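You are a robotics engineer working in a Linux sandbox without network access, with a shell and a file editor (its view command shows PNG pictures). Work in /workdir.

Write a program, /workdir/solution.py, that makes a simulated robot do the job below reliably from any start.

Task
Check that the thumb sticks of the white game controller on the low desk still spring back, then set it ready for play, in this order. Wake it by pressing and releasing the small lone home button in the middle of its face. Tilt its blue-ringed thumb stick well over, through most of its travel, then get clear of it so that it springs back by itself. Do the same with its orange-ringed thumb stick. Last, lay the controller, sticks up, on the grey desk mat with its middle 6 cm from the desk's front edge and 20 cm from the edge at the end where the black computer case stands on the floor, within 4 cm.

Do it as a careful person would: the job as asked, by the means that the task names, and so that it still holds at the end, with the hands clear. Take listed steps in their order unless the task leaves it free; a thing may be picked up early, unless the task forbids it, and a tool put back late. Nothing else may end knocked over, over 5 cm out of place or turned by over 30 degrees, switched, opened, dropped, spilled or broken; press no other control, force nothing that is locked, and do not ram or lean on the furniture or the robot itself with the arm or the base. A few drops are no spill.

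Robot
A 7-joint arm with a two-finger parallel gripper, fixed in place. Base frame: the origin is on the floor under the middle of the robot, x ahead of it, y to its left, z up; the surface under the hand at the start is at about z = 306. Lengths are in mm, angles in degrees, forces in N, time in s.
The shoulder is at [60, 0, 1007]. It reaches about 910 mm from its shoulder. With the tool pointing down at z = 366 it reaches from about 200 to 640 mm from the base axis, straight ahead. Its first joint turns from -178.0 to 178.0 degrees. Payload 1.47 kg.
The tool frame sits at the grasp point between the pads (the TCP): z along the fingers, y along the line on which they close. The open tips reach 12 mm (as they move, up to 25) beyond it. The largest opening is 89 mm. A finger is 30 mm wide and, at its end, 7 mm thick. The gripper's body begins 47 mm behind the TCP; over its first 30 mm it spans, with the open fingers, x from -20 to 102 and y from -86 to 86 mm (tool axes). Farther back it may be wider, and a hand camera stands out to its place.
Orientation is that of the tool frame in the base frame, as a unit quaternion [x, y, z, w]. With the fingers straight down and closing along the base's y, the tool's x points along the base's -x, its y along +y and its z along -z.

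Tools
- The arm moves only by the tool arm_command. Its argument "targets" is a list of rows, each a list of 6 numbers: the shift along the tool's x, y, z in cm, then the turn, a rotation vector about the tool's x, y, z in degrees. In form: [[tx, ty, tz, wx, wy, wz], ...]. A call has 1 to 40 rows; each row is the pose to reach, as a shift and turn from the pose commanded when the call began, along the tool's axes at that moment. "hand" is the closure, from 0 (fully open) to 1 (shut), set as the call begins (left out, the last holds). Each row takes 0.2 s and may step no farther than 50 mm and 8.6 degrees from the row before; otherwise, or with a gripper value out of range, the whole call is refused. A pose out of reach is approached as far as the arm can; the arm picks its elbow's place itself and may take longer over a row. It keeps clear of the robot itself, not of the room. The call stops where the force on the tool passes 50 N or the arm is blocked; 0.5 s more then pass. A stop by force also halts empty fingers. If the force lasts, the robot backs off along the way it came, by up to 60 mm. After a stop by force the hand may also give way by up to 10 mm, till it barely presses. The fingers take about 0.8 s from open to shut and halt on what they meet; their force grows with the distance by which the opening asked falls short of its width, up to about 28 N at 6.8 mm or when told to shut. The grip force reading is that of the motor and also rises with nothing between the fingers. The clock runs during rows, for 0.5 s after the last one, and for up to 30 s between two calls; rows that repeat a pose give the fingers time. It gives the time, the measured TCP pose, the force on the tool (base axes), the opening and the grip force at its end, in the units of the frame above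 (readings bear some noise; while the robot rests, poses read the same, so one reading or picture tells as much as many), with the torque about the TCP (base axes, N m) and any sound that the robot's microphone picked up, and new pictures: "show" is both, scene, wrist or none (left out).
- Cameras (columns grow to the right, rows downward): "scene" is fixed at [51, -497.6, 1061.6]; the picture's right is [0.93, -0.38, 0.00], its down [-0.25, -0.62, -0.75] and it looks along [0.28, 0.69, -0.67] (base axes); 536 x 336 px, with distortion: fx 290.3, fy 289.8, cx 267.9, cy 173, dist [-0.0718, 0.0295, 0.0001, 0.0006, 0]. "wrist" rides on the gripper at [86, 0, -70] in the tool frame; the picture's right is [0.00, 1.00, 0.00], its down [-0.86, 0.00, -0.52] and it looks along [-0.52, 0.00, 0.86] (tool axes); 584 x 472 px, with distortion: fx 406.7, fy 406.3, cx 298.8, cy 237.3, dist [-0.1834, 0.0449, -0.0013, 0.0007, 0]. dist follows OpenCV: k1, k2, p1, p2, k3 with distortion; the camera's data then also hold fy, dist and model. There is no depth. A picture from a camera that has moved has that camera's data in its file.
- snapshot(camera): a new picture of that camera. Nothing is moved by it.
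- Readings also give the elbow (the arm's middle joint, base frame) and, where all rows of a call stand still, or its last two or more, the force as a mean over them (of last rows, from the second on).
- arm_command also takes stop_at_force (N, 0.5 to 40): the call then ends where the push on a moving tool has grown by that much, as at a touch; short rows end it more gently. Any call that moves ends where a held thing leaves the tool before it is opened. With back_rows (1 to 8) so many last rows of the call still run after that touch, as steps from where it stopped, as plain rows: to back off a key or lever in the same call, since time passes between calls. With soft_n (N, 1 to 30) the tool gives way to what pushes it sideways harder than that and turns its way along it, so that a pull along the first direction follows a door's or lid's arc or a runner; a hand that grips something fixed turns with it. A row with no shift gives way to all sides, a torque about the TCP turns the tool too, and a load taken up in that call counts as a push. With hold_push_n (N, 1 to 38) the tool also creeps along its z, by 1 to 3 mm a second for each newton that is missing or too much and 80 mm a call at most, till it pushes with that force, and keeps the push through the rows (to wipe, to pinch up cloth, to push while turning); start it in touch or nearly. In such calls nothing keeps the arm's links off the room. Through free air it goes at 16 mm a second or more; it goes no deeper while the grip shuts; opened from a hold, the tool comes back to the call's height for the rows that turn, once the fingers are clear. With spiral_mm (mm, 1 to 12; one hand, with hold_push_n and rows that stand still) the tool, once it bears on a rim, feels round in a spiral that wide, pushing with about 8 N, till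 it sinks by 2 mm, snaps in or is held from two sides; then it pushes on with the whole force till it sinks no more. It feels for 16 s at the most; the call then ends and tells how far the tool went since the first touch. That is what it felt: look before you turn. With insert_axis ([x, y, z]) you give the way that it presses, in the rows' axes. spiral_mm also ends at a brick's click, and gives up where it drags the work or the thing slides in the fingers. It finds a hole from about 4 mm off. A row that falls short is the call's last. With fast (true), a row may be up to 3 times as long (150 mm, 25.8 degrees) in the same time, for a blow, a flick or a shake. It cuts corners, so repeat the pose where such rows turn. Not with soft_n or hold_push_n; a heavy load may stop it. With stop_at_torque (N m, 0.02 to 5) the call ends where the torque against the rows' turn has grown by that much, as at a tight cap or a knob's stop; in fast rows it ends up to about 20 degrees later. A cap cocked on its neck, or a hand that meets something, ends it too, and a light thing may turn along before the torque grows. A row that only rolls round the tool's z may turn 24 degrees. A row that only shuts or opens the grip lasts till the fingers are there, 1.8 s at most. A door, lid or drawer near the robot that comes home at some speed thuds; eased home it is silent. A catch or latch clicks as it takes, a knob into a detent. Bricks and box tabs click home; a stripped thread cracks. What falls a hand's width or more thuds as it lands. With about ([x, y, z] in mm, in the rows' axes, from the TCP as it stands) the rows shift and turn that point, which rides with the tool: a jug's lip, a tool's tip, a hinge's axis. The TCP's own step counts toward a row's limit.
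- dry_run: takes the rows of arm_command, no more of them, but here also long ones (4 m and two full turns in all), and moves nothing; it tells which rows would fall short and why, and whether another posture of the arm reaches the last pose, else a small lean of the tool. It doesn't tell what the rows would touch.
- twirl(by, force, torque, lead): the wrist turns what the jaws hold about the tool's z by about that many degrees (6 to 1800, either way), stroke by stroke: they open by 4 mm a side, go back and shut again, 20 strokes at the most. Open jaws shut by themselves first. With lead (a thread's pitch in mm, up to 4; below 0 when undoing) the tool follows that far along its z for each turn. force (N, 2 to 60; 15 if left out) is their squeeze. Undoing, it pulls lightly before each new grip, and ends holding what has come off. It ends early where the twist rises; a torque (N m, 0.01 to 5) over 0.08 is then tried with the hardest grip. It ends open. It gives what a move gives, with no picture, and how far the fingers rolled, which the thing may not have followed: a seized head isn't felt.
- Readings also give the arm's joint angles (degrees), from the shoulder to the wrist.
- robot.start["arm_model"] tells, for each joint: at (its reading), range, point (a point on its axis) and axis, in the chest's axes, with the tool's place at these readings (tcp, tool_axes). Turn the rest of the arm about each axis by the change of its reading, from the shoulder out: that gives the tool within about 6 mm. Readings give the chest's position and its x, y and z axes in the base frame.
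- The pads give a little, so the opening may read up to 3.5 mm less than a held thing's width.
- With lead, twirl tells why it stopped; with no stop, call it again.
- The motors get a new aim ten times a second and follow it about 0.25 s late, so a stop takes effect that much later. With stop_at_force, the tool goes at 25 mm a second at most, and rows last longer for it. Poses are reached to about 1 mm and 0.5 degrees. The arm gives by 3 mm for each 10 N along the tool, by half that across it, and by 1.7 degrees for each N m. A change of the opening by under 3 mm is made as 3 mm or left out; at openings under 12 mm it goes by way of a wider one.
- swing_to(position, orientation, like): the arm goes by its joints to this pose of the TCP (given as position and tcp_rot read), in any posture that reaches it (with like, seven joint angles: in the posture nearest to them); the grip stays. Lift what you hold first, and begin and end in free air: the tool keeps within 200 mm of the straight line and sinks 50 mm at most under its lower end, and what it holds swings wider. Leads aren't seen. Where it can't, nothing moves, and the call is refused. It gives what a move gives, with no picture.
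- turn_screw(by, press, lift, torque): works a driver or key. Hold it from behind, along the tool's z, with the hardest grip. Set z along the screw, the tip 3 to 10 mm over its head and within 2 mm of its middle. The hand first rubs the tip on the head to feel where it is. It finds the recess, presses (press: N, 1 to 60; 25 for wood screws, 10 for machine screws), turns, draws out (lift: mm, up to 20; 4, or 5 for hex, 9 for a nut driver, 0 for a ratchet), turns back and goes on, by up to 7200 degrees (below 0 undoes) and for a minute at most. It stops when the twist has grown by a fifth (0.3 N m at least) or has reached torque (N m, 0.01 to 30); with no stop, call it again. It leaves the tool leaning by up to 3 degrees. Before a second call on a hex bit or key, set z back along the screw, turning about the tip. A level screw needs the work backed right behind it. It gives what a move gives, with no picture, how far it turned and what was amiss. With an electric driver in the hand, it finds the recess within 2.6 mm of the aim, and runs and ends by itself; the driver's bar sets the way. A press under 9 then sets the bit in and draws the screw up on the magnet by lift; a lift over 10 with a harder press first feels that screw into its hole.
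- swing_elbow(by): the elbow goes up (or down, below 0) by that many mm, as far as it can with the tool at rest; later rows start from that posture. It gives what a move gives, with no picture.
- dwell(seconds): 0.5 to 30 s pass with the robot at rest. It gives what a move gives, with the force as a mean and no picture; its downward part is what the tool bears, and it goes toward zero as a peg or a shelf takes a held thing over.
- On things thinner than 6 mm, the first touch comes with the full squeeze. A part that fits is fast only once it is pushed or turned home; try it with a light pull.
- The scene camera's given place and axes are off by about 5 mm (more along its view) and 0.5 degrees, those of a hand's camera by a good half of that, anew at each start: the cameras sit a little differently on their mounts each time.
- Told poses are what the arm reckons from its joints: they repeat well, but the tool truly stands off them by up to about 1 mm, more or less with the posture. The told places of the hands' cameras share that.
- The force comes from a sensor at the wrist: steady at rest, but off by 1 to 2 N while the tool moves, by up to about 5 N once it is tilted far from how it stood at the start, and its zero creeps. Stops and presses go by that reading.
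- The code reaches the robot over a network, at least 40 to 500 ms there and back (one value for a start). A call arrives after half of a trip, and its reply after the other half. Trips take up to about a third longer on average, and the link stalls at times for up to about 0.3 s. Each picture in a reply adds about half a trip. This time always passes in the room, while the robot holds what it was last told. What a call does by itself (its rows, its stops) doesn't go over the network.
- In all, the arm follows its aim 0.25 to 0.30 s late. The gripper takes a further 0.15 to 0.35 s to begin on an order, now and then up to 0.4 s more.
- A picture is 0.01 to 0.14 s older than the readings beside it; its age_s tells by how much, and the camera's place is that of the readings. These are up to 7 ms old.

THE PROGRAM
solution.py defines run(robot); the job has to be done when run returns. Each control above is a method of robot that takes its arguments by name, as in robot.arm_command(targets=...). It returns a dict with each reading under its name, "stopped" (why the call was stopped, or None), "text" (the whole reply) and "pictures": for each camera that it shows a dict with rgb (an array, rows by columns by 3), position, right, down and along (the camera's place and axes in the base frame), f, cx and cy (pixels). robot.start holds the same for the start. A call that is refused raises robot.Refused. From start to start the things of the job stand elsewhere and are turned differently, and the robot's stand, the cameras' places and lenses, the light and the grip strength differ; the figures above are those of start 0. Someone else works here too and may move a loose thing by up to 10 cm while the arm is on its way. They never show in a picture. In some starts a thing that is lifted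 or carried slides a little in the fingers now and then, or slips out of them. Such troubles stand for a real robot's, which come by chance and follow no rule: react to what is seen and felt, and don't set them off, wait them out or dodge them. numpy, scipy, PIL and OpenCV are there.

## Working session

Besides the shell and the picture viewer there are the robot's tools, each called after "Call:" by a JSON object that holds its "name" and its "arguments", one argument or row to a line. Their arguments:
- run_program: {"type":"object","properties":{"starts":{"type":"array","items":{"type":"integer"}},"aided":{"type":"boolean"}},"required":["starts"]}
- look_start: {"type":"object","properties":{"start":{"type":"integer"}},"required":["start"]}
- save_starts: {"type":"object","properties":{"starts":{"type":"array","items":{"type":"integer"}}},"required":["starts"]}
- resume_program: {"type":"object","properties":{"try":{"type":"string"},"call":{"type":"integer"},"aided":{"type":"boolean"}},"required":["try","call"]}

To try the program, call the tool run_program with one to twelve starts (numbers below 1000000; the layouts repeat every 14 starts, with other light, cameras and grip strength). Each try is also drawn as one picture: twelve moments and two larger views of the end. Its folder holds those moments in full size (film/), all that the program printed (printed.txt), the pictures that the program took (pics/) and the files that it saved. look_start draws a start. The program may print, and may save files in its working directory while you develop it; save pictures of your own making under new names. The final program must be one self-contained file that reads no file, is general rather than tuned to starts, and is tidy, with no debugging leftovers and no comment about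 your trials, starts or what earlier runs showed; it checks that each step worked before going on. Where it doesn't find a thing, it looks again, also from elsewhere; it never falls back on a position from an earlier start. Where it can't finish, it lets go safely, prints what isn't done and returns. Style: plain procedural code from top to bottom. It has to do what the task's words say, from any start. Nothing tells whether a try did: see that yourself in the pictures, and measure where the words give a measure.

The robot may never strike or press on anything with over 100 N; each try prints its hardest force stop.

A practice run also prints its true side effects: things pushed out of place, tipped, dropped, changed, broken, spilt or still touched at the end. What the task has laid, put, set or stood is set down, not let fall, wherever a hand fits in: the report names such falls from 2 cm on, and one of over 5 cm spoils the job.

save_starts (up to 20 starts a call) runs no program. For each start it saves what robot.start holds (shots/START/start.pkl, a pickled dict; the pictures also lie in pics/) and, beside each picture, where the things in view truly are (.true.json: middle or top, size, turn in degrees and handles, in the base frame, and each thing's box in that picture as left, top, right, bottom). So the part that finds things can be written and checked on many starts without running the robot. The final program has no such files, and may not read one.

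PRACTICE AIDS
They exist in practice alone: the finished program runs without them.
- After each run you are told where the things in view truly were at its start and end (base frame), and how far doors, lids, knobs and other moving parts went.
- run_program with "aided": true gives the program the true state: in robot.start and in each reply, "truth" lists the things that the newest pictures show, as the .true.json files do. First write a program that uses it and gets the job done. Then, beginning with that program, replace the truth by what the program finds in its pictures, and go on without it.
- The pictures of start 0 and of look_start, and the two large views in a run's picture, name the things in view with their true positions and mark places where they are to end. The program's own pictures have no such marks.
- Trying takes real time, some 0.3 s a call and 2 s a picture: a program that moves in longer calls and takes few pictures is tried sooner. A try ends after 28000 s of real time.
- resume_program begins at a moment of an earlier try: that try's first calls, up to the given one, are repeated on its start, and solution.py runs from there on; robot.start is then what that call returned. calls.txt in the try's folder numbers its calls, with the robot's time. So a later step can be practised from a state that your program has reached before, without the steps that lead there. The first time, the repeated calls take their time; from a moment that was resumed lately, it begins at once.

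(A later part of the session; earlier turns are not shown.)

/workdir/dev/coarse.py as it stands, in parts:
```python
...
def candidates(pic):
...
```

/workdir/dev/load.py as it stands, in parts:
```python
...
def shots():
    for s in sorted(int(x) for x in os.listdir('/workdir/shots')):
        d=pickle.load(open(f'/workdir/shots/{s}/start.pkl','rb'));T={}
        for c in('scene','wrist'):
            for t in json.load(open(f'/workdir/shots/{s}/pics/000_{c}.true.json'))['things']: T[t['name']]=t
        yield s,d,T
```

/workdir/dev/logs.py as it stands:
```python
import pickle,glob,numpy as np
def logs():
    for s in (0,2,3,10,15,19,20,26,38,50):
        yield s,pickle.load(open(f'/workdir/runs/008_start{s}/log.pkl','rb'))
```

```bash
cd /workdir && cp solution.py dev/collect.py && cat > solution.py <<'E'
"""Wake the game controller, try both thumb sticks, and lay it on the desk mat.

A pose is [x, y, z, yaw] in the base frame (mm, degrees). The controller's pose is
that of the point between its two glowing rings. Its u axis runs from the blue ring
to the orange one, its v axis from the handles towards the shoulder buttons.
"""
from types import SimpleNamespace

import cv2
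import numpy as np
from scipy.ndimage import maximum_filter
from scipy.optimize import least_squares
from scipy.spatial.transform import Rotation
from scipy.special import expit

UP = np.array([0.0, 0.0, 1.0])

# The controller. A stick's side is both the sign of its u and of its ring's red - blue.
BLUE, ORANGE = -1, 1
STICK_SPAN = 56.5
RING_RADIUS, RING_HEIGHT = 10.0, 45.0
CAP_RADIUS, STICK_LENGTH, PIVOT_DEPTH = 7.65, 19.7, 10.0
HOME_V = 13.7
MIDDLE_U, MIDDLE_V = 1.8, -13.3
WAIST_V, WAIST_WIDTH = 2.0, 57.0

# The desk. The controller is laid a little short of the 60 mm asked for, well within
# the tolerance, so that its triggers stay off the keyboard.
DESK_Z = 306.0
BARE_STRIP = 6.0
FROM_FRONT, FROM_END = 52.0, 200.0

# The hand.
TIP = 25.0
AROUND_WAIST = 0.24
SURVEY_HEIGHT, SURVEY_TURN = 210.0, -50.0
CARRY_LIFT = 10.0


class Unfinished(Exception):
    """A step could not be done or confirmed."""


# ---------------------------------------------------------------- geometry

def wrap(angle):
    return (angle + 180) % 360 - 180


def heading(vector):
    return np.degrees(np.arctan2(vector[1], vector[0]))


def direction(yaw):
    return np.array([np.cos(np.radians(yaw)), np.sin(np.radians(yaw)), 0.0])


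def point(pose, u=0.0, v=0.0, up=0.0):
    """Base frame position of (u, v, up) in a pose's axes; u and v may be arrays."""
    return (pose[:3] + np.multiply.outer(u, direction(pose[3]))
            + np.multiply.outer(v, direction(pose[3] + 90)) + up * UP)


def ring(pad, side):
    return point(pad, side * STICK_SPAN / 2)


def pose_between(blue, orange):
    return np.append((blue + orange) / 2, heading(orange - blue))


# ---------------------------------------------------------------- cameras

def camera_axes(pic):
    return np.array([pic["right"], pic["down"], pic["along"]])


def project(pic, points):
    """Pixels of base frame points; those far outside the view go far off the picture."""
    local = (np.asarray(points) - pic["position"]) @ camera_axes(pic).T
    depth = np.maximum(local[..., 2], 1e-3)
    x, y = local[..., 0] / depth, local[..., 1] / depth
    k1, k2, p1, p2, k3 = pic["dist"]
    r = x * x + y * y
    gain = 1 + r * (k1 + r * (k2 + r * k3))
    pixels = np.stack([pic["f"] * (x * gain + 2 * p1 * x * y + p2 * (r + 2 * x * x)) + pic["cx"],
                       pic["fy"] * (y * gain + 2 * p2 * x * y + p1 * (r + 2 * y * y)) + pic["cy"]], -1)
    pixels[r > 0.4 * (np.hypot(*pic["rgb"].shape[:2]) / pic["f"]) ** 2] = -1e4
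    return pixels


def rays(pic, pixels):
    matrix = np.array([[pic["f"], 0, pic["cx"]], [0, pic["fy"], pic["cy"]], [0, 0, 1.0]])
    flat = cv2.undistortPoints(pixels.astype(float).reshape(-1, 1, 2), matrix, np.array(pic["dist"], float))
    return np.c_[flat.reshape(-1, 2), np.ones(len(pixels))] @ camera_axes(pic)


def sample(pic, grid):
    """Colours at a grid of base frame points; NaN outside the picture."""
    pixels = project(pic, grid).astype(np.float32)
    return cv2.remap(pic["rgb"].astype(np.float32), pixels[..., 0], pixels[..., 1], cv2.INTER_LINEAR,
                     borderValue=(np.nan,) * 3)


def wrist_picture(reply, mount):
    """A reply's wrist picture, with its camera shifted and turned by the mount's error."""
    pic = dict(reply["pictures"]["wrist"])
    tool = Rotation.from_quat(reply["tcp_rot"])
    turn = Rotation.from_rotvec(tool.apply(mount[3:]), degrees=True)
    pic["position"] = pic["position"] + tool.apply(mount[:3])
    pic["right"], pic["down"], pic["along"] = turn.apply(camera_axes(pic))
    return pic


# ---------------------------------------------------------------- seeing the controller

def spot_controller(pic):
    """Rough pose: a blue and an orange spot, a stick span apart, on a plain pale face."""
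    base = np.array([0, 0, DESK_Z + RING_HEIGHT, 0])
    grid = point(base, *np.meshgrid(np.arange(-500, 950, 2.0), np.arange(-900, 900, 2.0)))
    plan = np.nan_to_num(sample(pic, grid))
    warmth = plan[..., 0] - plan[..., 2]
    warmth = cv2.GaussianBlur(warmth, (0, 0), 3) - cv2.GaussianBlur(warmth, (0, 0), 9)
    bright = cv2.GaussianBlur(plan.max(-1), (0, 0), 3) > 80
    spots = {}
    for side in (BLUE, ORANGE):
        strength = side * warmth
        peaks = (strength == maximum_filter(strength, 9)) & (strength > 10) & bright
        spots[side] = list(zip(grid[peaks], strength[peaks]))

    best, best_score = None, 14.0
    for blue, blue_strength in spots[BLUE]:
        for orange, orange_strength in spots[ORANGE]:
            misfit = np.linalg.norm(orange - blue) - STICK_SPAN
            if abs(misfit) > 14:
                continue
            pad = pose_between(blue, orange)
            face = sample(pic, point(pad, *np.meshgrid(np.arange(-10, 11, 4.0), np.arange(-8, 17, 4.0))))
            level = face.mean() + 1
            tint, roughness = np.ptp(face.mean((0, 1))) / level, face.mean(-1).std() / level
            score = np.sqrt(blue_strength * orange_strength) / (
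                1 + (misfit / 12) ** 2 + (tint / 0.25) ** 2 + (roughness / 0.2) ** 2)
            if score > best_score:
                best, best_score = pad, score
    return best


def ring_glow(pic, centre, side):
    """Rays round a ring and how much each glows (0 to 1), leaving out the black fingers."""
    outline = project(pic, [centre + 18 * direction(a) for a in range(0, 360, 20)])
    if np.abs(outline).max() > 5000:
        return None
    patch = cv2.fillConvexPoly(np.zeros(pic["rgb"].shape[:2], np.uint8), np.int32(outline), 1)
    level = pic["rgb"].max(-1)
    rows, columns = np.nonzero(patch & (level > 0.38 * np.percentile(level, 75)))
    if len(rows) < 100:
        return None
    colour = pic["rgb"][rows, columns].astype(float)
    chroma = side * (colour[:, 0] - colour[:, 2])
    chroma -= np.percentile(chroma, 35)
    glowing = (chroma > 35) & (colour.max(1) > 140)
    if glowing.sum() < 20:
        return None
    glow = np.clip((chroma / np.percentile(chroma[glowing], 35) - 0.2) / 0.6, 0, 1)
    some = slice(None, None, 1 + len(rows) // 4000)
    return rays(pic, np.c_[columns, rows][some]), glow[some]


def fit_stick(pic, guess, side, yaw, lean=0.0):
    """Fit a glowing disc half hidden by the stick's cap.

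    Gives the ring's centre and the stick's lean towards v in degrees, or None.
    """
    seen = ring_glow(pic, guess, side)
    if seen is None:
        return None
    sight, glow = seen
    eye = np.asarray(pic["position"])
    pixel_size = np.linalg.norm(guess - eye) / pic["f"]

    def disc(centre, normal, radius, blur):
        hits = eye + sight * ((centre - eye) @ normal / (sight @ normal))[:, None]
        return expit((radius - np.linalg.norm(hits - centre, axis=1)) / (blur * pixel_size))

    def misfit(values, blur):
        centre = guess + [values[0], values[1], 0]
        angle = np.radians(values[2])
        stem = np.cos(angle) * UP + np.sin(angle) * direction(yaw + 90)
        cap = disc(centre - PIVOT_DEPTH * UP + STICK_LENGTH * stem, stem, CAP_RADIUS, blur)
        return np.append(disc(centre, UP, RING_RADIUS, blur) * (1 - cap) - glow, (values[2] - lean) / 30)

    values = [0.0, 0.0, lean]
    for blur in (2.0, 0.5):
        fit = least_squares(misfit, values, args=(blur,), x_scale=[1, 1, 3], max_nfev=25)
        values = fit.x
    if 2 * fit.cost > 0.35 * glow.sum():
        return None
    return guess + [values[0], values[1], 0], values[2]


def see_controller(pic):
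    """Exact pose from a wrist picture, with the height given by the sticks' span, or None."""
    pad = spot_controller(pic)
    if pad is None:
        return None
    eye = np.asarray(pic["position"])
    centres = [ring(pad, BLUE), ring(pad, ORANGE)]
    for _ in range(3):
        fits = [fit_stick(pic, centre, side, pad[3]) for centre, side in zip(centres, (BLUE, ORANGE))]
        if None in fits:
            return None
        scale = STICK_SPAN / np.linalg.norm(fits[1][0] - fits[0][0])
        centres = [eye + scale * (fit[0] - eye) for fit in fits]
        pad = pose_between(*centres)
    return pad


# ---------------------------------------------------------------- seeing the desk

def desk_colours(pic, pose, us, vs):
    """Colours on the desk's plane, rows by v and columns by u; NaN where fingers may be."""
    grid = point(pose, *np.meshgrid(us, vs))
    colours = sample(pic, grid)
    colours[project(pic, grid)[..., 1] > pic["cy"] + 0.12 * pic["fy"]] = np.nan
    return colours


def wood_step(pic, pose, us, vs):
    """How much more wood-coloured it is just before each (u, v) than just behind it."""
    before, behind = (desk_colours(pic, pose, us, vs + shift) for shift in (-3, 3))
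    before, behind = ((c[..., 0] - c[..., 2]) / (c.mean(-1) + 10) for c in (before, behind))
    return before - behind


def see_front_edge(pic, near):
    """The line where the mat ends and bare wood shows, between `near` and the robot.

    Gives a pose on that line, with v pointing into the desk, or None.
    """
    us, vs = np.arange(-450, 450, 6.0), np.arange(-250, 0, 2.0)
    lines = []
    for yaw in heading(near) - 90 + np.arange(-75, 76):
        support = np.nan_to_num(wood_step(pic, np.append(near, yaw), us, vs)).clip(0, 0.4).sum(1)
        lines.append((support.max(), vs[support.argmax()], yaw))
    _, offset, yaw = max(lines)

    pose = np.append(near, yaw)
    vs = offset + np.arange(-8, 8.1, 0.5)
    step = np.nan_to_num(wood_step(pic, pose, us, vs))
    clear = step.max(0) > 0.25
    if clear.sum() < 25:
        return None
    weight = (step[:, clear] - 0.5 * step[:, clear].max(0)).clip(0)
    border = vs @ weight / weight.sum(0)
    slope, offset = least_squares(lambda line: line[0] * us[clear] + line[1] - border, [0, offset],
                                  loss="soft_l1").x
    return np.append(point(pose, 0, offset), yaw + np.degrees(np.arctan(slope)))


def see_desk_end(pic, edge, side):
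    """The u at which the wooden edge ends on that side, or None if it runs out of view."""
    us = side * np.arange(-200, 900, 2.0)
    step = wood_step(pic, edge, us, np.zeros(1))[0]
    wood = np.flatnonzero(np.nan_to_num(step) > 0.2)
    if len(wood) < 30:
        return None
    last = max(np.split(wood, np.flatnonzero(np.diff(wood) > 12) + 1), key=len)[-1]
    return us[last] if np.isfinite(step[last:last + 20]).sum() == 20 else None


def darkness_beyond(pic, edge, end, side):
    """How much darker than the floor it is beyond an end of the desk, from 0 to 1."""
    beyond = desk_colours(pic, edge, end + side * np.arange(20, 80, 3.0), np.arange(-20, 150, 3.0))
    floor = desk_colours(pic, edge, end - side * np.arange(0, 300, 3.0), np.arange(-150, -30, 3.0))
    return np.nan_to_num(1 - np.nanmedian(beyond) / np.nanpercentile(floor, 75))


# ---------------------------------------------------------------- moving

def position(job):
    return np.array(job.now["position"], float)


def tool_yaw(job):
    return heading(Rotation.from_quat(job.now["tcp_rot"]).apply([1, 0, 0]))


def move(job, target, yaw=None, step=35.0, rest=2, **options):
    """Go straight to target with the fingers down, turning the way the wrist has room for."""
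    start, start_yaw = position(job), tool_yaw(job)
    turn = 0.0 if yaw is None else wrap(yaw - start_yaw)
    if abs(turn) > 15 and start[2] > DESK_Z + 200:
        joints = job.now["joint angles"]
        roll = joints[4] + joints[6] + wrap(heading(target) - heading(start))
        turn = min((turn, turn - 360, turn + 360), key=lambda t: abs(roll - t) + 0.3 * abs(t))
    count = int(max(1, np.ceil(np.linalg.norm(target - start) / step), np.ceil(abs(turn) / 8)))
    shares = np.append(np.arange(1, count + 1) / count, np.ones(rest))
    for part in np.array_split(shares, 1 + len(shares) // 21):
        here, to_tool = position(job), Rotation.from_quat(job.now["tcp_rot"]).inv()
        rows = []
        for share in part:
            shift = to_tool.apply(start + share * (target - start) - here) / 10
            attitude = Rotation.from_euler("xz", [180, start_yaw + share * turn], degrees=True)
            rows.append([*shift, *(to_tool * attitude).as_rotvec(degrees=True)])
        job.now = job.robot.arm_command(targets=np.array(rows).tolist(), **options)
        if job.now["stopped"] or np.linalg.norm(position(job) - start - part[-1] * (target - start)) > 5:
            return False
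    return True


def set_hand(job, closure):
    job.now = job.robot.arm_command(targets=[[0.0] * 6] * 7, hand=closure)


def rise_to(job, height, **options):
    return move(job, position(job) + max(0, height - position(job)[2]) * UP, step=12, **options)


def picture(job):
    """A wrist picture from where the hand is now."""
    if "wrist" not in (job.now.get("pictures") or {}):
        job.now = job.robot.arm_command(targets=[[0.0] * 6] * 2, show="wrist")
    return wrist_picture(job.now, job.mount)


# ---------------------------------------------------------------- finding things

def search(job):
    """Bring the hand high over the controller, looking from other places if need be."""
    height = DESK_Z + RING_HEIGHT + SURVEY_HEIGHT
    for bearing in (None, None, 0, 30, -30, 15, -15):
        rise_to(job, height, show="both" if bearing is None else "none")
        if bearing is not None:
            swing = bearing - heading(position(job))
            move(job, 350 * direction(bearing) + height * UP, tool_yaw(job) + swing, show="both")
        pad = see_controller(picture(job))
        if pad is None:
            pad = spot_controller(job.now["pictures"]["scene"])
        if pad is None:
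            continue
        swing = wrap(heading(pad) - heading(position(job)))
        move(job, point(pad, up=SURVEY_HEIGHT) - 70 * direction(heading(pad)), tool_yaw(job) + swing)
        pad = see_controller(picture(job))
        if pad is not None:
            return pad
    raise Unfinished("the controller is not to be seen")


def look(job, u=-25.0, up=72.0, turn=0.0):
    """Renew the controller's pose from a place over it, following it if it has been moved."""
    for _ in range(5):
        expected = job.pad
        move(job, point(expected, u, 0, up), expected[3] + turn)
        seen = see_controller(picture(job))
        job.pad = search(job) if seen is None else seen
        if seen is not None and np.linalg.norm(seen[:2] - expected[:2]) < 15 \
                and abs(wrap(seen[3] - expected[3])) < 8:
            return
    raise Unfinished("the controller does not stay in view")


def ring_is_at(job, centre, side, slack=2.5):
    fit = fit_stick(picture(job), centre, side, job.pad[3])
    return fit is not None and np.linalg.norm(fit[0] - centre) < slack


def calibrate(job):
    """Find the wrist camera's mount error from three views of the rings at different yaws."""
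    for _ in range(4):
        views = []
        for u, up, turn in ((0, 160, SURVEY_TURN), (0, 130, 50), (-18, 90, 0)):
            look(job, u, up, turn)
            views.append((job.now, project(picture(job), [ring(job.pad, BLUE), ring(job.pad, ORANGE)])))

        def misfit(values):
            mount, pad = values[:6], values[6:]
            rings = [ring(pad, BLUE), ring(pad, ORANGE)]
            errors = [project(wrist_picture(reply, mount), rings) - pixels for reply, pixels in views]
            return np.concatenate([np.ravel(errors) / 0.7, mount[:3] / 3, mount[3:] / 0.3])

        fit = least_squares(misfit, np.append(job.mount, job.pad))
        if np.abs(fit.fun).max() < 3.5:
            job.mount, job.pad = fit.x[:6], fit.x[6:]
            return
    raise Unfinished("the views of the controller do not agree")


def find_goal(job):
    """The pose at which the controller is to lie, from the desk's corner by the black case."""
    near = point(job.pad, up=-RING_HEIGHT)
    rise_to(job, job.pad[2] + 120)
    edge = None
    for u, v in ((0, -70), (80, -100), (-60, -120)):
        move(job, point(job.pad, u, v, SURVEY_HEIGHT), job.pad[3] + SURVEY_TURN)
        edge = see_front_edge(picture(job), near)
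        if edge is not None:
            break
    if edge is None:
        raise Unfinished("the desk's front edge is not to be seen")

    ends = []
    for side in (1, -1):
        for distance in range(100, 600, 100):
            arrived = move(job, point(edge, side * distance, -15, RING_HEIGHT + SURVEY_HEIGHT),
                           edge[3] + SURVEY_TURN)
            pic = picture(job)
            line = see_front_edge(pic, near)
            end = None if line is None else see_desk_end(pic, line, side)
            if end is not None:
                middle = point(line, end - side * FROM_END, FROM_FRONT - BARE_STRIP, RING_HEIGHT)
                goal = point(np.append(middle, line[3]), -MIDDLE_U, -MIDDLE_V)
                ends.append((darkness_beyond(pic, line, end, side), np.append(goal, line[3])))
            if end is not None or not arrived:
                break
        if ends and ends[-1][0] > 0.4:
            break
    darkness, goal = max(ends, key=lambda end: end[0], default=(0, None))
    if darkness < 0.25:
        raise Unfinished("the desk's end by the black case is not to be seen")
    return goal


# ---------------------------------------------------------------- the steps of the job

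def press_home(job):
    """Press the home button with the shut fingertips until it clicks and bottoms out."""
    set_hand(job, 1.0)
    for _ in range(4):
        look(job)
        move(job, point(job.pad, 0, HOME_V, TIP + 25), job.pad[3])
        clicked = False
        if ring_is_at(job, ring(job.pad, ORANGE), ORANGE) \
                and move(job, point(job.pad, 0, HOME_V, TIP + 9), job.pad[3], step=4, rest=4, stop_at_force=3) \
                and ring_is_at(job, ring(job.pad, ORANGE), ORANGE):
            unloaded = job.now["wrist_force"][2]
            for _ in range(15):
                job.now = job.robot.arm_command(targets=[[0, 0, 0.12, 0, 0, 0]] * 3)
                clicked = clicked or "click" in str(job.now.get("heard"))
                if job.now["stopped"] or job.now["wrist_force"][2] - unloaded > 3.5:
                    break
        job.face_z = position(job)[2] - TIP
        rise_to(job, job.pad[2] + TIP + 30)
        if clicked:
            return
    raise Unfinished("the home button does not click")


def try_stick(job, side):
    """Push a stick forward to its stop with the side of the fingertips, then lift off it."""
    u = side * STICK_SPAN / 2 - 6
    for attempt in range(4):
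        look(job)
        pad, centre = job.pad, ring(job.pad, side)
        level = job.face_z + 5.7 + TIP - pad[2]
        move(job, point(pad, u, -19.3, level + 22), pad[3])
        tilted = False
        if ring_is_at(job, centre, side) \
                and move(job, point(pad, u, -19.3, level), pad[3], step=5, stop_at_force=3) \
                and ring_is_at(job, centre, side):
            move(job, point(pad, u, -5.3 + attempt, level), pad[3], step=2, show="wrist")
            pushed = fit_stick(picture(job), centre, side, pad[3], lean=15)
            tilted = "thud" in str(job.now.get("heard")) or (pushed is not None and pushed[1] > 16)
        rise_to(job, pad[2] + level + 25)
        if tilted:
            look(job)
            released = fit_stick(picture(job), ring(job.pad, side), side, job.pad[3])
            if released is not None and abs(released[1]) < 6:
                return
    raise Unfinished("the stick is not seen to tilt and spring back")


def take_hold(job):
    """Grip the controller across its waist and lift it just off the mat."""
    pad = job.pad
    level = job.face_z - pad[2]
    move(job, point(pad, 1, WAIST_V, level + 45), pad[3])
    if not ring_is_at(job, ring(pad, ORANGE), ORANGE):
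        return False
    if not move(job, point(pad, 1, WAIST_V, level - 0.6), pad[3], step=4, stop_at_force=4):
        return False
    job.rest_z = position(job)[2]
    set_hand(job, 1.0)
    if abs(job.now["opening"] - WAIST_WIDTH) > 5:
        return False
    return move(job, position(job) + CARRY_LIFT * UP, pad[3], step=3)


def carry(job, goal):
    """Carry the controller over the goal in short legs, stopping if it slides in the fingers."""
    start, start_yaw = position(job), tool_yaw(job)
    lifted = fit_stick(picture(job), ring(job.pad, ORANGE) + CARRY_LIFT * UP, ORANGE, start_yaw)
    if lifted is None or np.linalg.norm(lifted[0][:2] - ring(job.pad, ORANGE)[:2]) > 5:
        return
    in_hand = Rotation.from_quat(job.now["tcp_rot"]).inv().apply(lifted[0] - start)
    target, turn = point(goal, 1, WAIST_V, start[2] - goal[2]), wrap(goal[3] - start_yaw)
    legs = int(1 + max(np.linalg.norm(target - start) // 35, abs(turn) // 8))
    for share in np.arange(1, legs + 1) / legs:
        if not move(job, start + share * (target - start), start_yaw + share * turn, step=4, stop_at_force=6):
            return
        expected = position(job) + Rotation.from_quat(job.now["tcp_rot"]).apply(in_hand)
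        if not ring_is_at(job, expected, ORANGE, slack=3):
            print("The controller has slid in the fingers; setting it down for a new grip.")
            return


def let_go(job):
    """Set down whatever the fingers hold, open them and lift the hand clear."""
    if job.rest_z is not None:
        move(job, position(job) + (job.rest_z - 4 - position(job)[2]) * UP, step=1, rest=0, stop_at_force=3)
        set_hand(job, AROUND_WAIST)
        job.rest_z = None
    rise_to(job, job.pad[2] + 72)


def lay_down(job, goal):
    """Move the controller to the goal, taking a new grip until it is seen to lie there."""
    look(job)
    set_hand(job, AROUND_WAIST)
    for _ in range(10):
        if take_hold(job):
            carry(job, goal)
            hand = np.append(position(job)[:2], [job.pad[2], tool_yaw(job)])
            job.pad = np.append(point(hand, -1, -WAIST_V), hand[3])
        let_go(job)
        look(job)
        if np.linalg.norm(job.pad[:2] - goal[:2]) < 10 and abs(wrap(job.pad[3] - goal[3])) < 8:
            return
    raise Unfinished("the controller does not come to lie at its place")


def run(robot):
    job = SimpleNamespace(robot=robot, now=robot.start, mount=np.zeros(6), pad=None, face_z=None, rest_z=None)
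    to_do = ["wake the controller", "try the blue stick", "try the orange stick", "lay it on the mat"]
    try:
        job.pad = search(job)
        calibrate(job)
        goal = find_goal(job)
        press_home(job)
        to_do.pop(0)
        for side in (BLUE, ORANGE):
            try_stick(job, side)
            to_do.pop(0)
        lay_down(job, goal)
        print("Done: the controller is awake, both sticks spring back, and it lies at its place.")
    except (Unfinished, robot.Refused) as trouble:
        print(f"Stopped: {trouble}. Not done: {', '.join(to_do)}.")
        if job.pad is not None:
            let_go(job)
    rise_to(job, DESK_Z + 200)
E
cat > /tmp/a.py <<'E'
import sys,time,warnings; sys.path.insert(0,'/workdir/dev'); sys.path.insert(0,'/workdir')
from logs import *; from load import *; import solution as S
np.set_printoptions(precision=1,suppress=True,linewidth=200)
def tr(T):
    g=T['game controller']; p=np.append(g['centre'],g['yaw']); return np.append(S.point(p,-1.8,13.3,22),g['yaw'])
nb=0
for s,d,T in shots():
    t=tr(T); p=S.spot_controller(d['pictures']['scene']); w=S.see_controller(S.wrist_picture(d,np.zeros(6)))
    if p is None or np.linalg.norm((p-t)[:2])>25: print(s,'scene',None if p is None else p-t)
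    if w is not None:
        nb+=1
        if np.linalg.norm((w-t)[:3])>8: print(s,'wrist',w-t)
print('wrist seen',nb)
for s,L in logs():
    o=[];e=[]
    for i,(tag,r) in enumerate(L):
        if tag in('first','s0','c0','c1','c2','c3','c4') or i in(23,31):
            T={x['name']:x for x in r['truth']}; t=tr(T); t0=time.time()
            w=S.see_controller(S.wrist_picture(r,np.zeros(6)))
            o.append(f"{tag}:{'NONE' if w is None else (w-t)[2].round(1)}")
            if tag=='c3': near=t[:3]-[0,0,45]; pad=t
    print(s,' '.join(o),round(time.time()-t0,2))
    for tag,r in L:
        if tag in('s0','s1','s2','s-1'):
            pic=S.wrist_picture(r,np.zeros(6)); t0=time.time(); ed=S.see_front_edge(pic,near)
            if ed is None: e.append(tag+' NONE'); continue
            x=f"{tag} v{(ed[:3]-near)@S.direction(45):.1f} y{ed[3]:.1f}"
            for side in(1,-1):
                end=S.see_desk_end(pic,ed,side)
                if end is not None: x+=f" end{end:.0f} dark{S.darkness_beyond(pic,ed,end,side):.2f}"
            e.append(x)
    print('    ',' | '.join(e),round(time.time()-t0,2))
E
time python3 /tmp/a.py
```

```text
9 wrist [ 4.7 -4.5 -7.4 -1.2]
22 wrist [ 6.5  1.7 -9.6 -0.2]
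23 wrist [-4.3 -1.9  7.2 -0.1]
25 scene [11.9 35.3 -1.  -1.4]
32 wrist [-5.1  2.2  6.4  0.4]
37 wrist [-5.7 -0.2  6.5 -0.3]
43 scene [ 7.9 26.3 -1.   0. ]
wrist seen 29
0 first:3.2 s0:3.6 c0:2.8 c1:2.2 c2:2.2 c3:1.9 c4:1.4 open:1.7 up:1.7 0.33
     s0 v-56.0 y-45.2 | s1 v-55.2 y-45.2 end336 dark0.61 | s2 v-54.9 y-45.1 end338 dark0.59 | s-1 v-56.7 y-45.2 end-378 dark0.28 0.59
2 first:1.5 s0:1.1 c0:1.2 c1:0.7 c2:0.9 c3:0.4 c4:0.2 open:-0.1 up:0.1 0.37
     s0 v-62.8 y-45.0 | s1 v-63.0 y-44.9 end340 dark0.59 | s2 v-63.0 y-44.9 end340 dark0.59 | s-1 v-63.0 y-45.0 end-372 dark0.32 0.61
3 first:2.0 s0:1.4 c0:0.9 c1:0.5 c2:1.1 c3:0.2 c4:-0.1 open:0.1 up:0.2 0.37
     s0 v-56.6 y-44.8 | s1 v-57.4 y-44.7 end340 dark0.60 | s2 v-57.8 y-44.7 end342 dark0.57 | s-1 v-56.3 y-44.8 end-372 dark0.34 0.66
10 first:3.5 s0:4.1 c0:3.8 c1:3.3 c2:4.0 c3:3.1 c4:NONE open:2.5 up:2.6 0.37
     s0 v-62.7 y-45.2 | s1 v-61.5 y-45.2 end340 dark0.64 | s2 v-60.6 y-45.1 end338 dark0.62 | s-1 v-63.7 y-45.2 end-376 dark0.34 0.67
15 first:-1.4 s0:-1.6 c0:-1.7 c1:-2.6 c2:-2.4 c3:-2.9 c4:NONE open:-3.6 up:-3.6 0.38
     s0 v-56.1 y-45.0 | s1 v-55.4 y-45.0 end340 dark0.60 | s2 v-55.3 y-45.0 end340 dark0.57 | s-1 v-56.3 y-45.1 end-366 dark0.37 0.7
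19 first:2.4 s0:2.2 c0:1.7 c1:1.5 c2:2.1 c3:1.5 c4:1.2 open:0.7 up:0.9 0.39
     s0 v-62.8 y-44.9 | s1 v-63.0 y-44.8 end338 dark0.61 | s2 v-63.7 y-44.8 end340 dark0.58 | s-1 v-62.5 y-44.9 end-372 dark0.28 0.61
20 first:-0.5 s0:-0.7 c0:-1.0 c1:-1.4 c2:-1.3 c3:-1.8 c4:-1.9 open:-2.3 up:-2.2 0.34
     s0 v-60.1 y-44.9 | s1 v-60.3 y-44.8 end334 dark0.59 | s2 v-60.7 y-44.8 end336 dark0.60 | s-1 v-59.8 y-44.9 end-376 dark0.37 0.61
26 first:0.2 s0:0.5 c0:-0.2 c1:-0.6 c2:0.0 c3:-1.2 c4:-1.1 open:-1.4 up:-1.5 0.35
     s0 v-57.3 y-45.3 | s1 v-56.6 y-45.2 end340 dark0.58 | s2 v-55.7 y-45.3 end338 dark0.57 | s-1 v-58.2 y-45.3 end-370 dark0.32 0.62
38 first:3.1 s0:2.9 c0:2.7 c1:2.0 c2:2.0 c3:1.6 c4:1.4 open:1.1 up:1.4 0.37
     s0 v-61.9 y-45.1 | s1 v-61.5 y-45.1 end340 dark0.58 | s2 v-61.3 y-45.0 end336 dark0.58 | s-1 v-62.2 y-45.2 end-376 dark0.33 0.63
50 first:-0.5 s0:-0.5 c0:-0.5 c1:-1.5 c2:-1.0 c3:-1.4 c4:-1.4 open:-2.1 up:-2.1 0.35
     s0 v-62.2 y-45.0 | s1 v-62.2 y-44.9 end340 dark0.59 | s2 v-62.3 y-44.9 end340 dark0.59 | s-1 v-62.3 y-45.1 end-370 dark0.31 0.63
real	1m13.656s
user	1m12.440s
sys	0m2.096s
```

```bash
cd /workdir && cat > /tmp/a.py <<'E'
import sys,time,warnings; sys.path.insert(0,'/workdir/dev'); sys.path.insert(0,'/workdir')
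from logs import *; from load import *; import solution as S, coarse, cv2
np.set_printoptions(precision=2,suppress=True,linewidth=200)
def tr(T):
    g=T['game controller']; p=np.append(g['centre'],g['yaw']); return np.append(S.point(p,-1.8,13.3,22),g['yaw'])
ims=[]
for s,L in logs():
    D={}
    for t,r in L: D.setdefault(t,r)
    for k in('c3','c4'):
        r=D[k]; t=tr({x['name']:x for x in r['truth']}); pic=S.wrist_picture(r,np.zeros(6))
        p=S.spot_controller(pic)
        print(s,k,None if p is None else p-t,[np.array(c[:7]) for c in coarse.candidates(pic) if np.linalg.norm(c[7]-t[:3])<12])
    if s in(10,15): ims.append(pic['rgb'])
    pic=S.wrist_picture(D['s1'],np.zeros(6)); ed=S.see_front_edge(pic,t[:3]-[0,0,45])
    if s in(0,10,26): print(S.wood_step(pic,ed,np.r_[np.arange(-50,300,50.),np.arange(320,350,2.)],np.zeros(1))[0])
cv2.imwrite('dev/a.png',np.hstack(ims)[...,::-1])
E
time python3 /tmp/a.py
```

```text
0 c3 [ 1.87  1.32 -1.    0.  ] [array([ 40.98,  44.46,  37.76,  59.4 , 116.03,   0.05,   0.13])]
0 c4 [ 1.87  1.32 -1.    0.  ] [array([ 37.79,  43.58,  32.76,  59.4 , 107.6 ,   0.05,   0.19])]
[ 0.46  0.57  0.57  0.49  0.65  0.61  0.59  0.59  0.59  0.59  0.53  0.52  0.28  0.24  0.23  0.32  0.19  0.16  0.08 -0.    0.04 -0.02]
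2 c3 [ 5.87 -6.68 -1.   -1.4 ] [array([ 41.77,  46.61,  37.42,  58.  , 150.4 ,   0.12,   0.12])]
2 c4 [ 6.87 -5.68 -1.    1.4 ] [array([ 38.24,  47.07,  31.06,  59.4 , 136.9 ,   0.11,   0.24])]
3 c3 [ 2.87 -0.68 -1.   -1.4 ] [array([ 43.72,  47.24,  40.46,  58.  , 132.79,   0.18,   0.12])]
3 c4 [ 2.87 -0.68 -1.   -1.4 ] [array([ 42.2 ,  48.96,  36.38,  58.  , 126.16,   0.17,   0.19])]
10 c3 [ 3.87 -4.68 -1.   -1.33] [array([ 36.14,  39.24,  33.28,  59.4 , 102.4 ,   0.07,   0.18])]
10 c4 None [array([32.66, 38.33, 27.83, 59.4 , 91.34,  0.07,  0.23])]
[ 0.49  0.56  0.53  0.46  0.62  0.64  0.64  0.61  0.63  0.59  0.62  0.56  0.57  0.26  0.23  0.3   0.22  0.24  0.14 -0.   -0.05 -0.04]
15 c3 [ 3.87  1.32 -1.    1.4 ] [array([ 37.18,  41.49,  33.32,  56.57, 169.25,   0.07,   0.13])]
15 c4 [ -47.13   17.32   -1.   -127.41] [array([ 34.99,  42.03,  29.12,  56.57, 151.6 ,   0.06,   0.21])]
19 c3 [ 4.87 -4.68 -1.    0.  ] [array([ 37.48,  46.08,  30.48,  58.  , 153.23,   0.03,   0.14])]
19 c4 [ 4.87 -4.68 -1.    0.  ] [array([ 33.69,  45.1 ,  25.17,  58.  , 157.05,   0.04,   0.18])]
20 c3 [ 1.87 -3.68 -1.    1.4 ] [array([ 42.7 ,  45.62,  39.98,  58.  , 130.14,   0.06,   0.13])]
20 c4 [ 0.87 -3.68 -1.    0.  ] [array([ 39.73,  45.55,  34.66,  58.  , 111.82,   0.06,   0.25])]
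26 c3 [ 4.87  0.32 -1.   -1.4 ] [array([ 35.92,  42.  ,  30.72,  58.  , 180.39,   0.11,   0.12])]
26 c4 [ 4.87  0.32 -1.   -1.4 ] [array([ 35.41,  44.16,  28.39,  58.  , 165.44,   0.12,   0.19])]
[ 0.44  0.46  0.46  0.42  0.58  0.55  0.54  0.56  0.56  0.55  0.54  0.54  0.47  0.58  0.26  0.18  0.16  0.22  0.18  0.08  0.06 -0.09]
38 c3 [ 4.87 -4.68 -1.   -2.73] [array([ 38.96,  43.36,  35.01,  59.46, 133.01,   0.12,   0.13])]
38 c4 [ 5.87 -3.68 -1.    0.  ] [array([ 36.7 ,  44.49,  30.27,  59.4 , 129.24,   0.11,   0.18])]
50 c3 [ 4.87 -4.68 -1.    0.  ] [array([ 35.95,  40.53,  31.89,  58.  , 155.23,   0.07,   0.16])]
50 c4 [ 4.87 -4.68 -1.    0.  ] [array([ 30.23,  38.14,  23.96,  58.  , 167.57,   0.05,   0.2 ])]
real	0m10.315s
user	0m10.253s
sys	0m0.436s
```

View /workdir/dev/a.png

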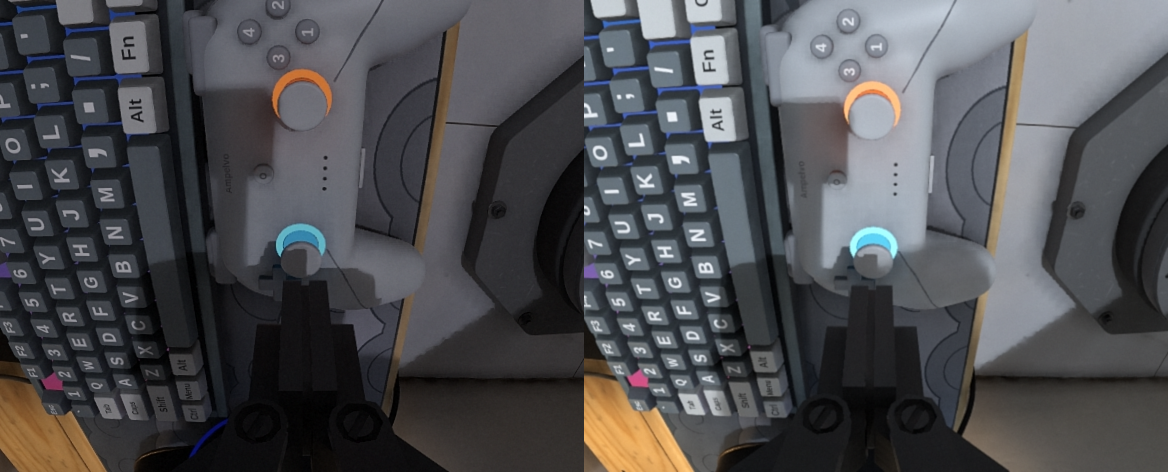

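```bash
cd /workdir && python3 - <<'E'
s=open('solution.py').read()
a=s.index('def spot_controller'); b=s.index('def ring_glow')
s=s[:a]+'''def spot_controller(pic):
    """Rough poses, likeliest first: a blue and an orange light, a stick span apart, on a plain face."""
    base = np.array([0, 0, DESK_Z + RING_HEIGHT, 0])
    grid = point(base, *np.meshgrid(np.arange(-500, 950, 2.0), np.arange(-900, 900, 2.0)))
    plan = np.nan_to_num(sample(pic, grid))
    warmth = (plan[..., 0] - plan[..., 2]) * plan.max(-1) / 255
    warmth = cv2.GaussianBlur(warmth, (0, 0), 3) - cv2.GaussianBlur(warmth, (0, 0), 9)
    spots = {}
    for side in (BLUE, ORANGE):
        strength = side * warmth
        peaks = (strength == maximum_filter(strength, 9)) & (strength > 8)
        spots[side] = list(zip(grid[peaks], strength[peaks]))

    found = []
    for blue, blue_strength in spots[BLUE]:
        for orange, orange_strength in spots[ORANGE]:
            misfit = np.linalg.norm(orange - blue) - STICK_SPAN
            if abs(misfit) > 14:
                continue
            pad = pose_between(blue, orange)
            face = sample(pic, point(pad, *np.meshgrid(np.arange(-10, 11, 4.0), np.arange(-8, 17, 4.0))))
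            level = face.mean() + 1
            tint = np.ptp(face.mean((0, 1))) / level
            roughness = np.median(np.hypot(*np.gradient(face.mean(-1)))) / level
            score = np.sqrt(blue_strength * orange_strength) * min(1, level / 80) / (
                1 + (misfit / 12) ** 2 + (tint / 0.25) ** 2 + (roughness / 0.06) ** 2)
            if score > 8:
                found.append((score, pad))
    return [pad for _, pad in sorted(found, key=lambda entry: -entry[0])[:3]]


'''+s[b:]
a=s.index('def see_controller'); b=s.index('# ---------------------------------------------------------------- seeing the desk')
s=s[:a]+'''def see_controller(pic):
    """Exact pose from a wrist picture, with the height given by the sticks' span, or None."""
    eye = np.asarray(pic["position"])
    for pad in spot_controller(pic):
        for _ in range(3):
            fits = [fit_stick(pic, ring(pad, side), side, pad[3]) for side in (BLUE, ORANGE)]
            if None in fits:
                break
            (blue, _), (orange, _) = fits
            scale = STICK_SPAN / np.linalg.norm(orange - blue)
            pad = pose_between(eye + scale * (blue - eye), eye + scale * (orange - eye))
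        else:
            return pad
    return None


'''+s[b:]
s=s.replace('''    wood = np.flatnonzero(np.nan_to_num(step) > 0.2)
''','''    wood = np.flatnonzero(np.nan_to_num(step) > 0.3)
''')
s=s.replace('''        pad = see_controller(picture(job))
        if pad is None:
            pad = spot_controller(job.now["pictures"]["scene"])
        if pad is None:
            continue
        swing = wrap(heading(pad) - heading(position(job)))
        move(job, point(pad, up=SURVEY_HEIGHT) - 70 * direction(heading(pad)), tool_yaw(job) + swing)
        pad = see_controller(picture(job))
        if pad is not None:
            return pad
''','''        near = see_controller(picture(job))
        for guess in spot_controller(job.now["pictures"]["scene"])[:1] if near is None else [near]:
            swing = heading(guess) - heading(position(job))
            move(job, point(guess, up=SURVEY_HEIGHT) - 70 * direction(heading(guess)), tool_yaw(job) + swing)
            pad = see_controller(picture(job))
            if pad is not None:
                return pad
''')
s=s.replace("ends[-1][0] > 0.4:","ends[-1][0] > 0.48:").replace("darkness < 0.25","darkness < 0.4")
open('solution.py','w').write(s)
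E
cat > /tmp/a.py <<'E'
import sys,time,warnings,types; sys.path.insert(0,'/workdir/dev'); sys.path.insert(0,'/workdir')
from logs import *; from load import *
src=open('solution.py').read().replace('return [pad for _, pad in sorted','return [np.append(pad,_) for _, pad in sorted').replace('score > 8','score > 2')
S=types.ModuleType('S'); exec(src,S.__dict__)
np.set_printoptions(precision=1,suppress=True,linewidth=200)
def tr(T):
    g=T['game controller']; p=np.append(g['centre'],g['yaw']); return np.append(S.point(p,-1.8,13.3,22),g['yaw'])
def ev(pic,t):
    C=S.spot_controller(pic); ok=lambda c:np.linalg.norm((c[:2]-t[:2]))<40 and abs(c[3]-t[3])<15
    return max([c[4] for c in C if ok(c)],default=0),max([c[4] for c in C if not ok(c)],default=0)
A=np.array([[*ev(d['pictures']['scene'],tr(T)),*ev(d['pictures']['wrist'],tr(T))] for s,d,T in shots()])
print(np.sort(A[:,0])[:10],np.sort(A[:,1])[-10:],np.sort(A[:,0]/(A[:,1]+.1))[:5]); print(np.sort(A[:,2]),np.sort(A[:,3])[-10:])
B={}
for s,L in logs():
    for i,(tag,r) in enumerate(L):
        if tag in('first','s0','s1','c0','c1','c2','c3','c4') or i in(23,31):
            for cam,pic in r['pictures'].items():
                B.setdefault(tag+cam,[]).append(ev(pic,tr({x['name']:x for x in r['truth']})))
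for k,v in B.items(): print(k,np.min(v,0)[0].round(1),np.max(v,0)[1].round(1))
E
time python3 /tmp/a.py
```

```text
[16.5 20.9 21.1 21.8 22.3 24.5 25.4 25.5 26.6 26.9] [3.2 3.3 3.5 3.7 4.  4.  4.1 4.1 4.7 5.3] [5.2 6.6 7.  7.4 7.5]
[ 0.   0.   0.   0.   0.   0.   0.   0.   0.   0.   0.   0.   0.   0.   0.   0.   0.   0.   0.   0.   0.   3.9  7.4 14.  14.4 20.2 22.7 25.6 28.2 28.4 28.6 30.6 32.7 33.  33.8 34.4 34.7 35.7 37.7
 38.2 39.3 39.7 40.3 40.7 43.2 43.4 43.5 43.6 44.8 45.5 46.4 52.2 53.9 63.6] [5.8 5.9 6.3 7.3 7.5 8.1 8.1 9.4 9.6 9.6]
firstscene 17.2 5.3
firstwrist 16.9 10.4
s0wrist 11.1 12.0
s1scene 16.3 5.4
s1wrist 17.6 11.4
c0wrist 20.1 4.2
c1wrist 8.1 3.4
c2wrist 3.7 11.6
c3wrist 11.6 8.9
c4wrist 3.1 5.2
openwrist 17.9 5.1
upwrist 20.4 11.0
real	0m25.689s
user	0m24.595s
sys	0m2.254s
```

```bash
cd /workdir && sed -i 's/np.arange(-10, 11, 4.0), np.arange(-8, 17, 4.0)/np.arange(-12, 13, 1.5), np.arange(-10, 20, 1.5)/; s/(roughness \/ 0.06)/(roughness \/ 0.04)/' solution.py && python3 /tmp/a.py
```

```text
[17.  21.5 21.6 22.6 23.1 26.3 26.4 27.3 27.8 28.2] [4.7 5.1 5.2 5.3 5.3 5.3 5.8 5.9 6.9 8.2] [4.2 4.5 4.9 5.6 6.1]
[ 0.   0.   0.   0.   0.   0.   0.   0.   0.   0.   0.   0.   0.   0.   0.   0.   0.   0.   0.   0.   0.  10.1 11.2 18.5 21.1 24.  24.5 29.7 30.  30.1 31.6 32.6 32.9 35.2 35.4 35.5 36.1 36.7 39.5
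 39.5 41.  42.1 42.1 43.6 44.7 47.2 47.3 47.9 49.6 52.7 58.5 59.4 62.5 76.3] [ 8.9  9.2  9.2  9.3  9.8 10.3 10.6 11.1 12.4 14. ]
firstscene 17.8 9.5
firstwrist 17.2 10.6
s0wrist 19.0 13.9
s1scene 17.1 5.2
s1wrist 18.9 12.2
c0wrist 24.3 6.9
c1wrist 22.3 6.7
c2wrist 14.7 10.9
c3wrist 17.6 12.3
c4wrist 15.8 10.7
openwrist 18.5 6.8
upwrist 21.0 14.4
```

```bash
cd /workdir && python3 - <<'E'
s=open('solution.py').read()
s=s.replace("def spot_controller(pic):","def spot_controller(pic, least_score):")
s=s.replace("            if score > 8:","            if score > least_score and 250 < np.linalg.norm(pad[:2]) < 720:")
s=s.replace("for pad in spot_controller(pic):","for pad in spot_controller(pic, 7):")
s=s.replace('spot_controller(job.now["pictures"]["scene"])[:1]','spot_controller(job.now["pictures"]["scene"], 12)[:1]')
open('dev/main.py','w').write(s)
open('dev/suffix.py','w').write('''

import pickle as _pickle
_run = run
_LOG = []
def _trace(name):
    f = globals()[name]
    def g(*a, **k):
        out = f(*a, **k)
        _LOG.append((name, [x for x in a if not isinstance(x, (dict, SimpleNamespace))], out))
        return out
    globals()[name] = g
for _n in ("see_controller", "ring_is_at", "see_desk_end", "darkness_beyond", "find_goal", "take_hold", "search", "calibrate", "press_home", "try_stick", "let_go"):
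    _trace(_n)
_fs = fit_stick
def fit_stick(*a, **k):
    out = _fs(*a, **k)
    if k: _LOG.append(("pushed", [], out))
    return out
class _Robot:
    def __init__(self, robot):
        self.r, self.start, self.Refused = robot, robot.start, robot.Refused
    def arm_command(self, **k):
        out = self.r.arm_command(**k)
        _LOG.append(("call", k, out))
        return out
def run(robot):
    try:
        _run(_Robot(robot))
    finally:
        _pickle.dump(_LOG, open("log.pkl", "wb"))
''')
E
cat dev/main.py dev/suffix.py > solution.py
cat > dev/show.py <<'E'
import sys,pickle,numpy as np
np.set_printoptions(precision=1,suppress=True,linewidth=200)
L=pickle.load(open(f'/workdir/runs/{sys.argv[1]}/log.pkl','rb')); n=0
lo,hi=(int(sys.argv[2]),int(sys.argv[3])) if len(sys.argv)>2 else (0,999)
for k,a,o in L:
    if k=='call': n+=1
    if not lo<=n<=hi: continue
    if k=='call':
        if np.abs(a['targets']).max()==0 and 'hand' not in a and not o['stopped'] and not o.get('heard'): continue
        print(n,o['t'],o['position'],o['wrist_force'],o['opening'],o.get('heard',''),(o['stopped'] or '')[:70],'SHORT' if 'short' in o['text'] else '')
    else: print('   ',k,o)
E
```

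```text
(no output)
```

Call:
{"name": "run_program", "arguments": {
  "starts": [20]
}}

```text
start 20: the program ran to its end; ended at 174 s after 88 calls; force stops 0; side effects: none; picture: runs/009_start20/film.png
truly, at the start (base frame, mm): controller home button middle [464.0, 147.0, 351.0], slid to -0.0 (shut 0.0, open 2.0); blue thumb stick middle [433.0, 159.0, 360.0], turned to -0.0 degrees (shut 0.0, open 22.0); orange thumb stick middle [473.0, 118.0, 360.0], turned to -0.0 degrees (shut 0.0, open 22.0); game controller middle [445.0, 127.0, 330.0], turned -45.0 degrees; desk mat top [559.0, 14.0, 309.0], turned -45.0 degrees; controller one button middle [487.0, 102.0, 351.0], slid to -0.0 (shut 0.0, open 2.0); controller three button middle [488.0, 114.0, 351.0], slid to -0.0 (shut 0.0, open 2.0); controller two button middle [499.0, 103.0, 351.0], slid to -0.0 (shut 0.0, open 2.0); controller four button middle [500.0, 115.0, 351.0], slid to -0.0 (shut 0.0, open 2.0); direction pad middle [426.0, 178.0, 351.0], slid to -0.0 (shut 0.0, open 2.0); next bumper middle [505.0, 132.0, 346.0], slid to -0.0 (shut 0.0, open 1.0); back bumper middle [449.0, 188.0, 346.0], slid to -0.0 (shut 0.0, open 1.0); monitor screen middle [581.0, 283.0, 524.0], turned to -0.0 degrees (shut -4.0, open 15.0); second alt key middle [512.0, 167.0, 332.0], slid to -0.0 (shut 0.0, open 4.0); function key middle [529.0, 150.0, 332.0], slid to -0.0 (shut 0.0, open 4.0); second control key middle [546.0, 132.0, 332.0], slid to -0.0 (shut 0.0, open 4.0)
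truly, at the end (base frame, mm): controller home button middle [549.0, 53.0, 351.0], slid to -0.0 (shut 0.0, open 2.0); blue thumb stick middle [518.0, 64.0, 360.0], turned to -0.1 degrees (shut 0.0, open 22.0); orange thumb stick middle [559.0, 24.0, 360.0], turned to -0.1 degrees (shut 0.0, open 22.0); game controller middle [530.0, 33.0, 330.0], turned -45.0 degrees; desk mat top [559.0, 14.0, 309.0], turned -45.0 degrees; direction pad middle [511.0, 83.0, 351.0], slid to -0.0 (shut 0.0, open 2.0); back bumper middle [534.0, 94.0, 346.0], slid to -0.0 (shut 0.0, open 1.0); controller three button middle [574.0, 20.0, 351.0], slid to -0.0 (shut 0.0, open 2.0); controller one button middle [573.0, 8.0, 351.0], slid to -0.0 (shut 0.0, open 2.0); controller four button middle [586.0, 21.0, 351.0], slid to -0.0 (shut 0.0, open 2.0); brake trigger middle [535.0, 100.0, 337.0], slid to -0.0 (shut 0.0, open 4.0); next bumper middle [591.0, 38.0, 346.0], slid to -0.0 (shut 0.0, open 1.0); controller two button middle [585.0, 9.0, 351.0], slid to -0.0 (shut 0.0, open 2.0); back arrow key middle [566.0, 111.0, 332.0], slid to -0.0 (shut 0.0, open 4.0); down arrow key middle [579.0, 98.0, 332.0], slid to -0.0 (shut 0.0, open 4.0); throttle trigger middle [597.0, 39.0, 337.0], slid to -0.0 (shut 0.0, open 4.0)
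truly, parts that move: controller home button slides from 0 (shut) to 2 (open) mm: -0 at the start, -0 to -0 on the way, -0 at the end; blue thumb stick turns from 0 (shut) to 22 (open) degrees: -0 at the start, -1.2 to 21 on the way, -0.1 at the end; orange thumb stick turns from 0 (shut) to 22 (open) degrees: -0 at the start, -1.1 to 21.6 on the way, -0.1 at the end; controller one button slides from 0 (shut) to 2 (open) mm: -0 at the start, -0 to -0 on the way, -0 at the end; controller three button slides from 0 (shut) to 2 (open) mm: -0 at the start, -0 to -0 on the way, -0 at the end; controller two button slides from 0 (shut) to 2 (open) mm: -0 at the start, -0 to -0 on the way, -0 at the end; controller four button slides from 0 (shut) to 2 (open) mm: -0 at the start, -0 to -0 on the way, -0 at the end; direction pad slides from 0 (shut) to 2 (open) mm: -0 at the start, -0 to -0 on the way, -0 at the end
Done: the controller is awake, both sticks spring back, and it lies at its place.
```

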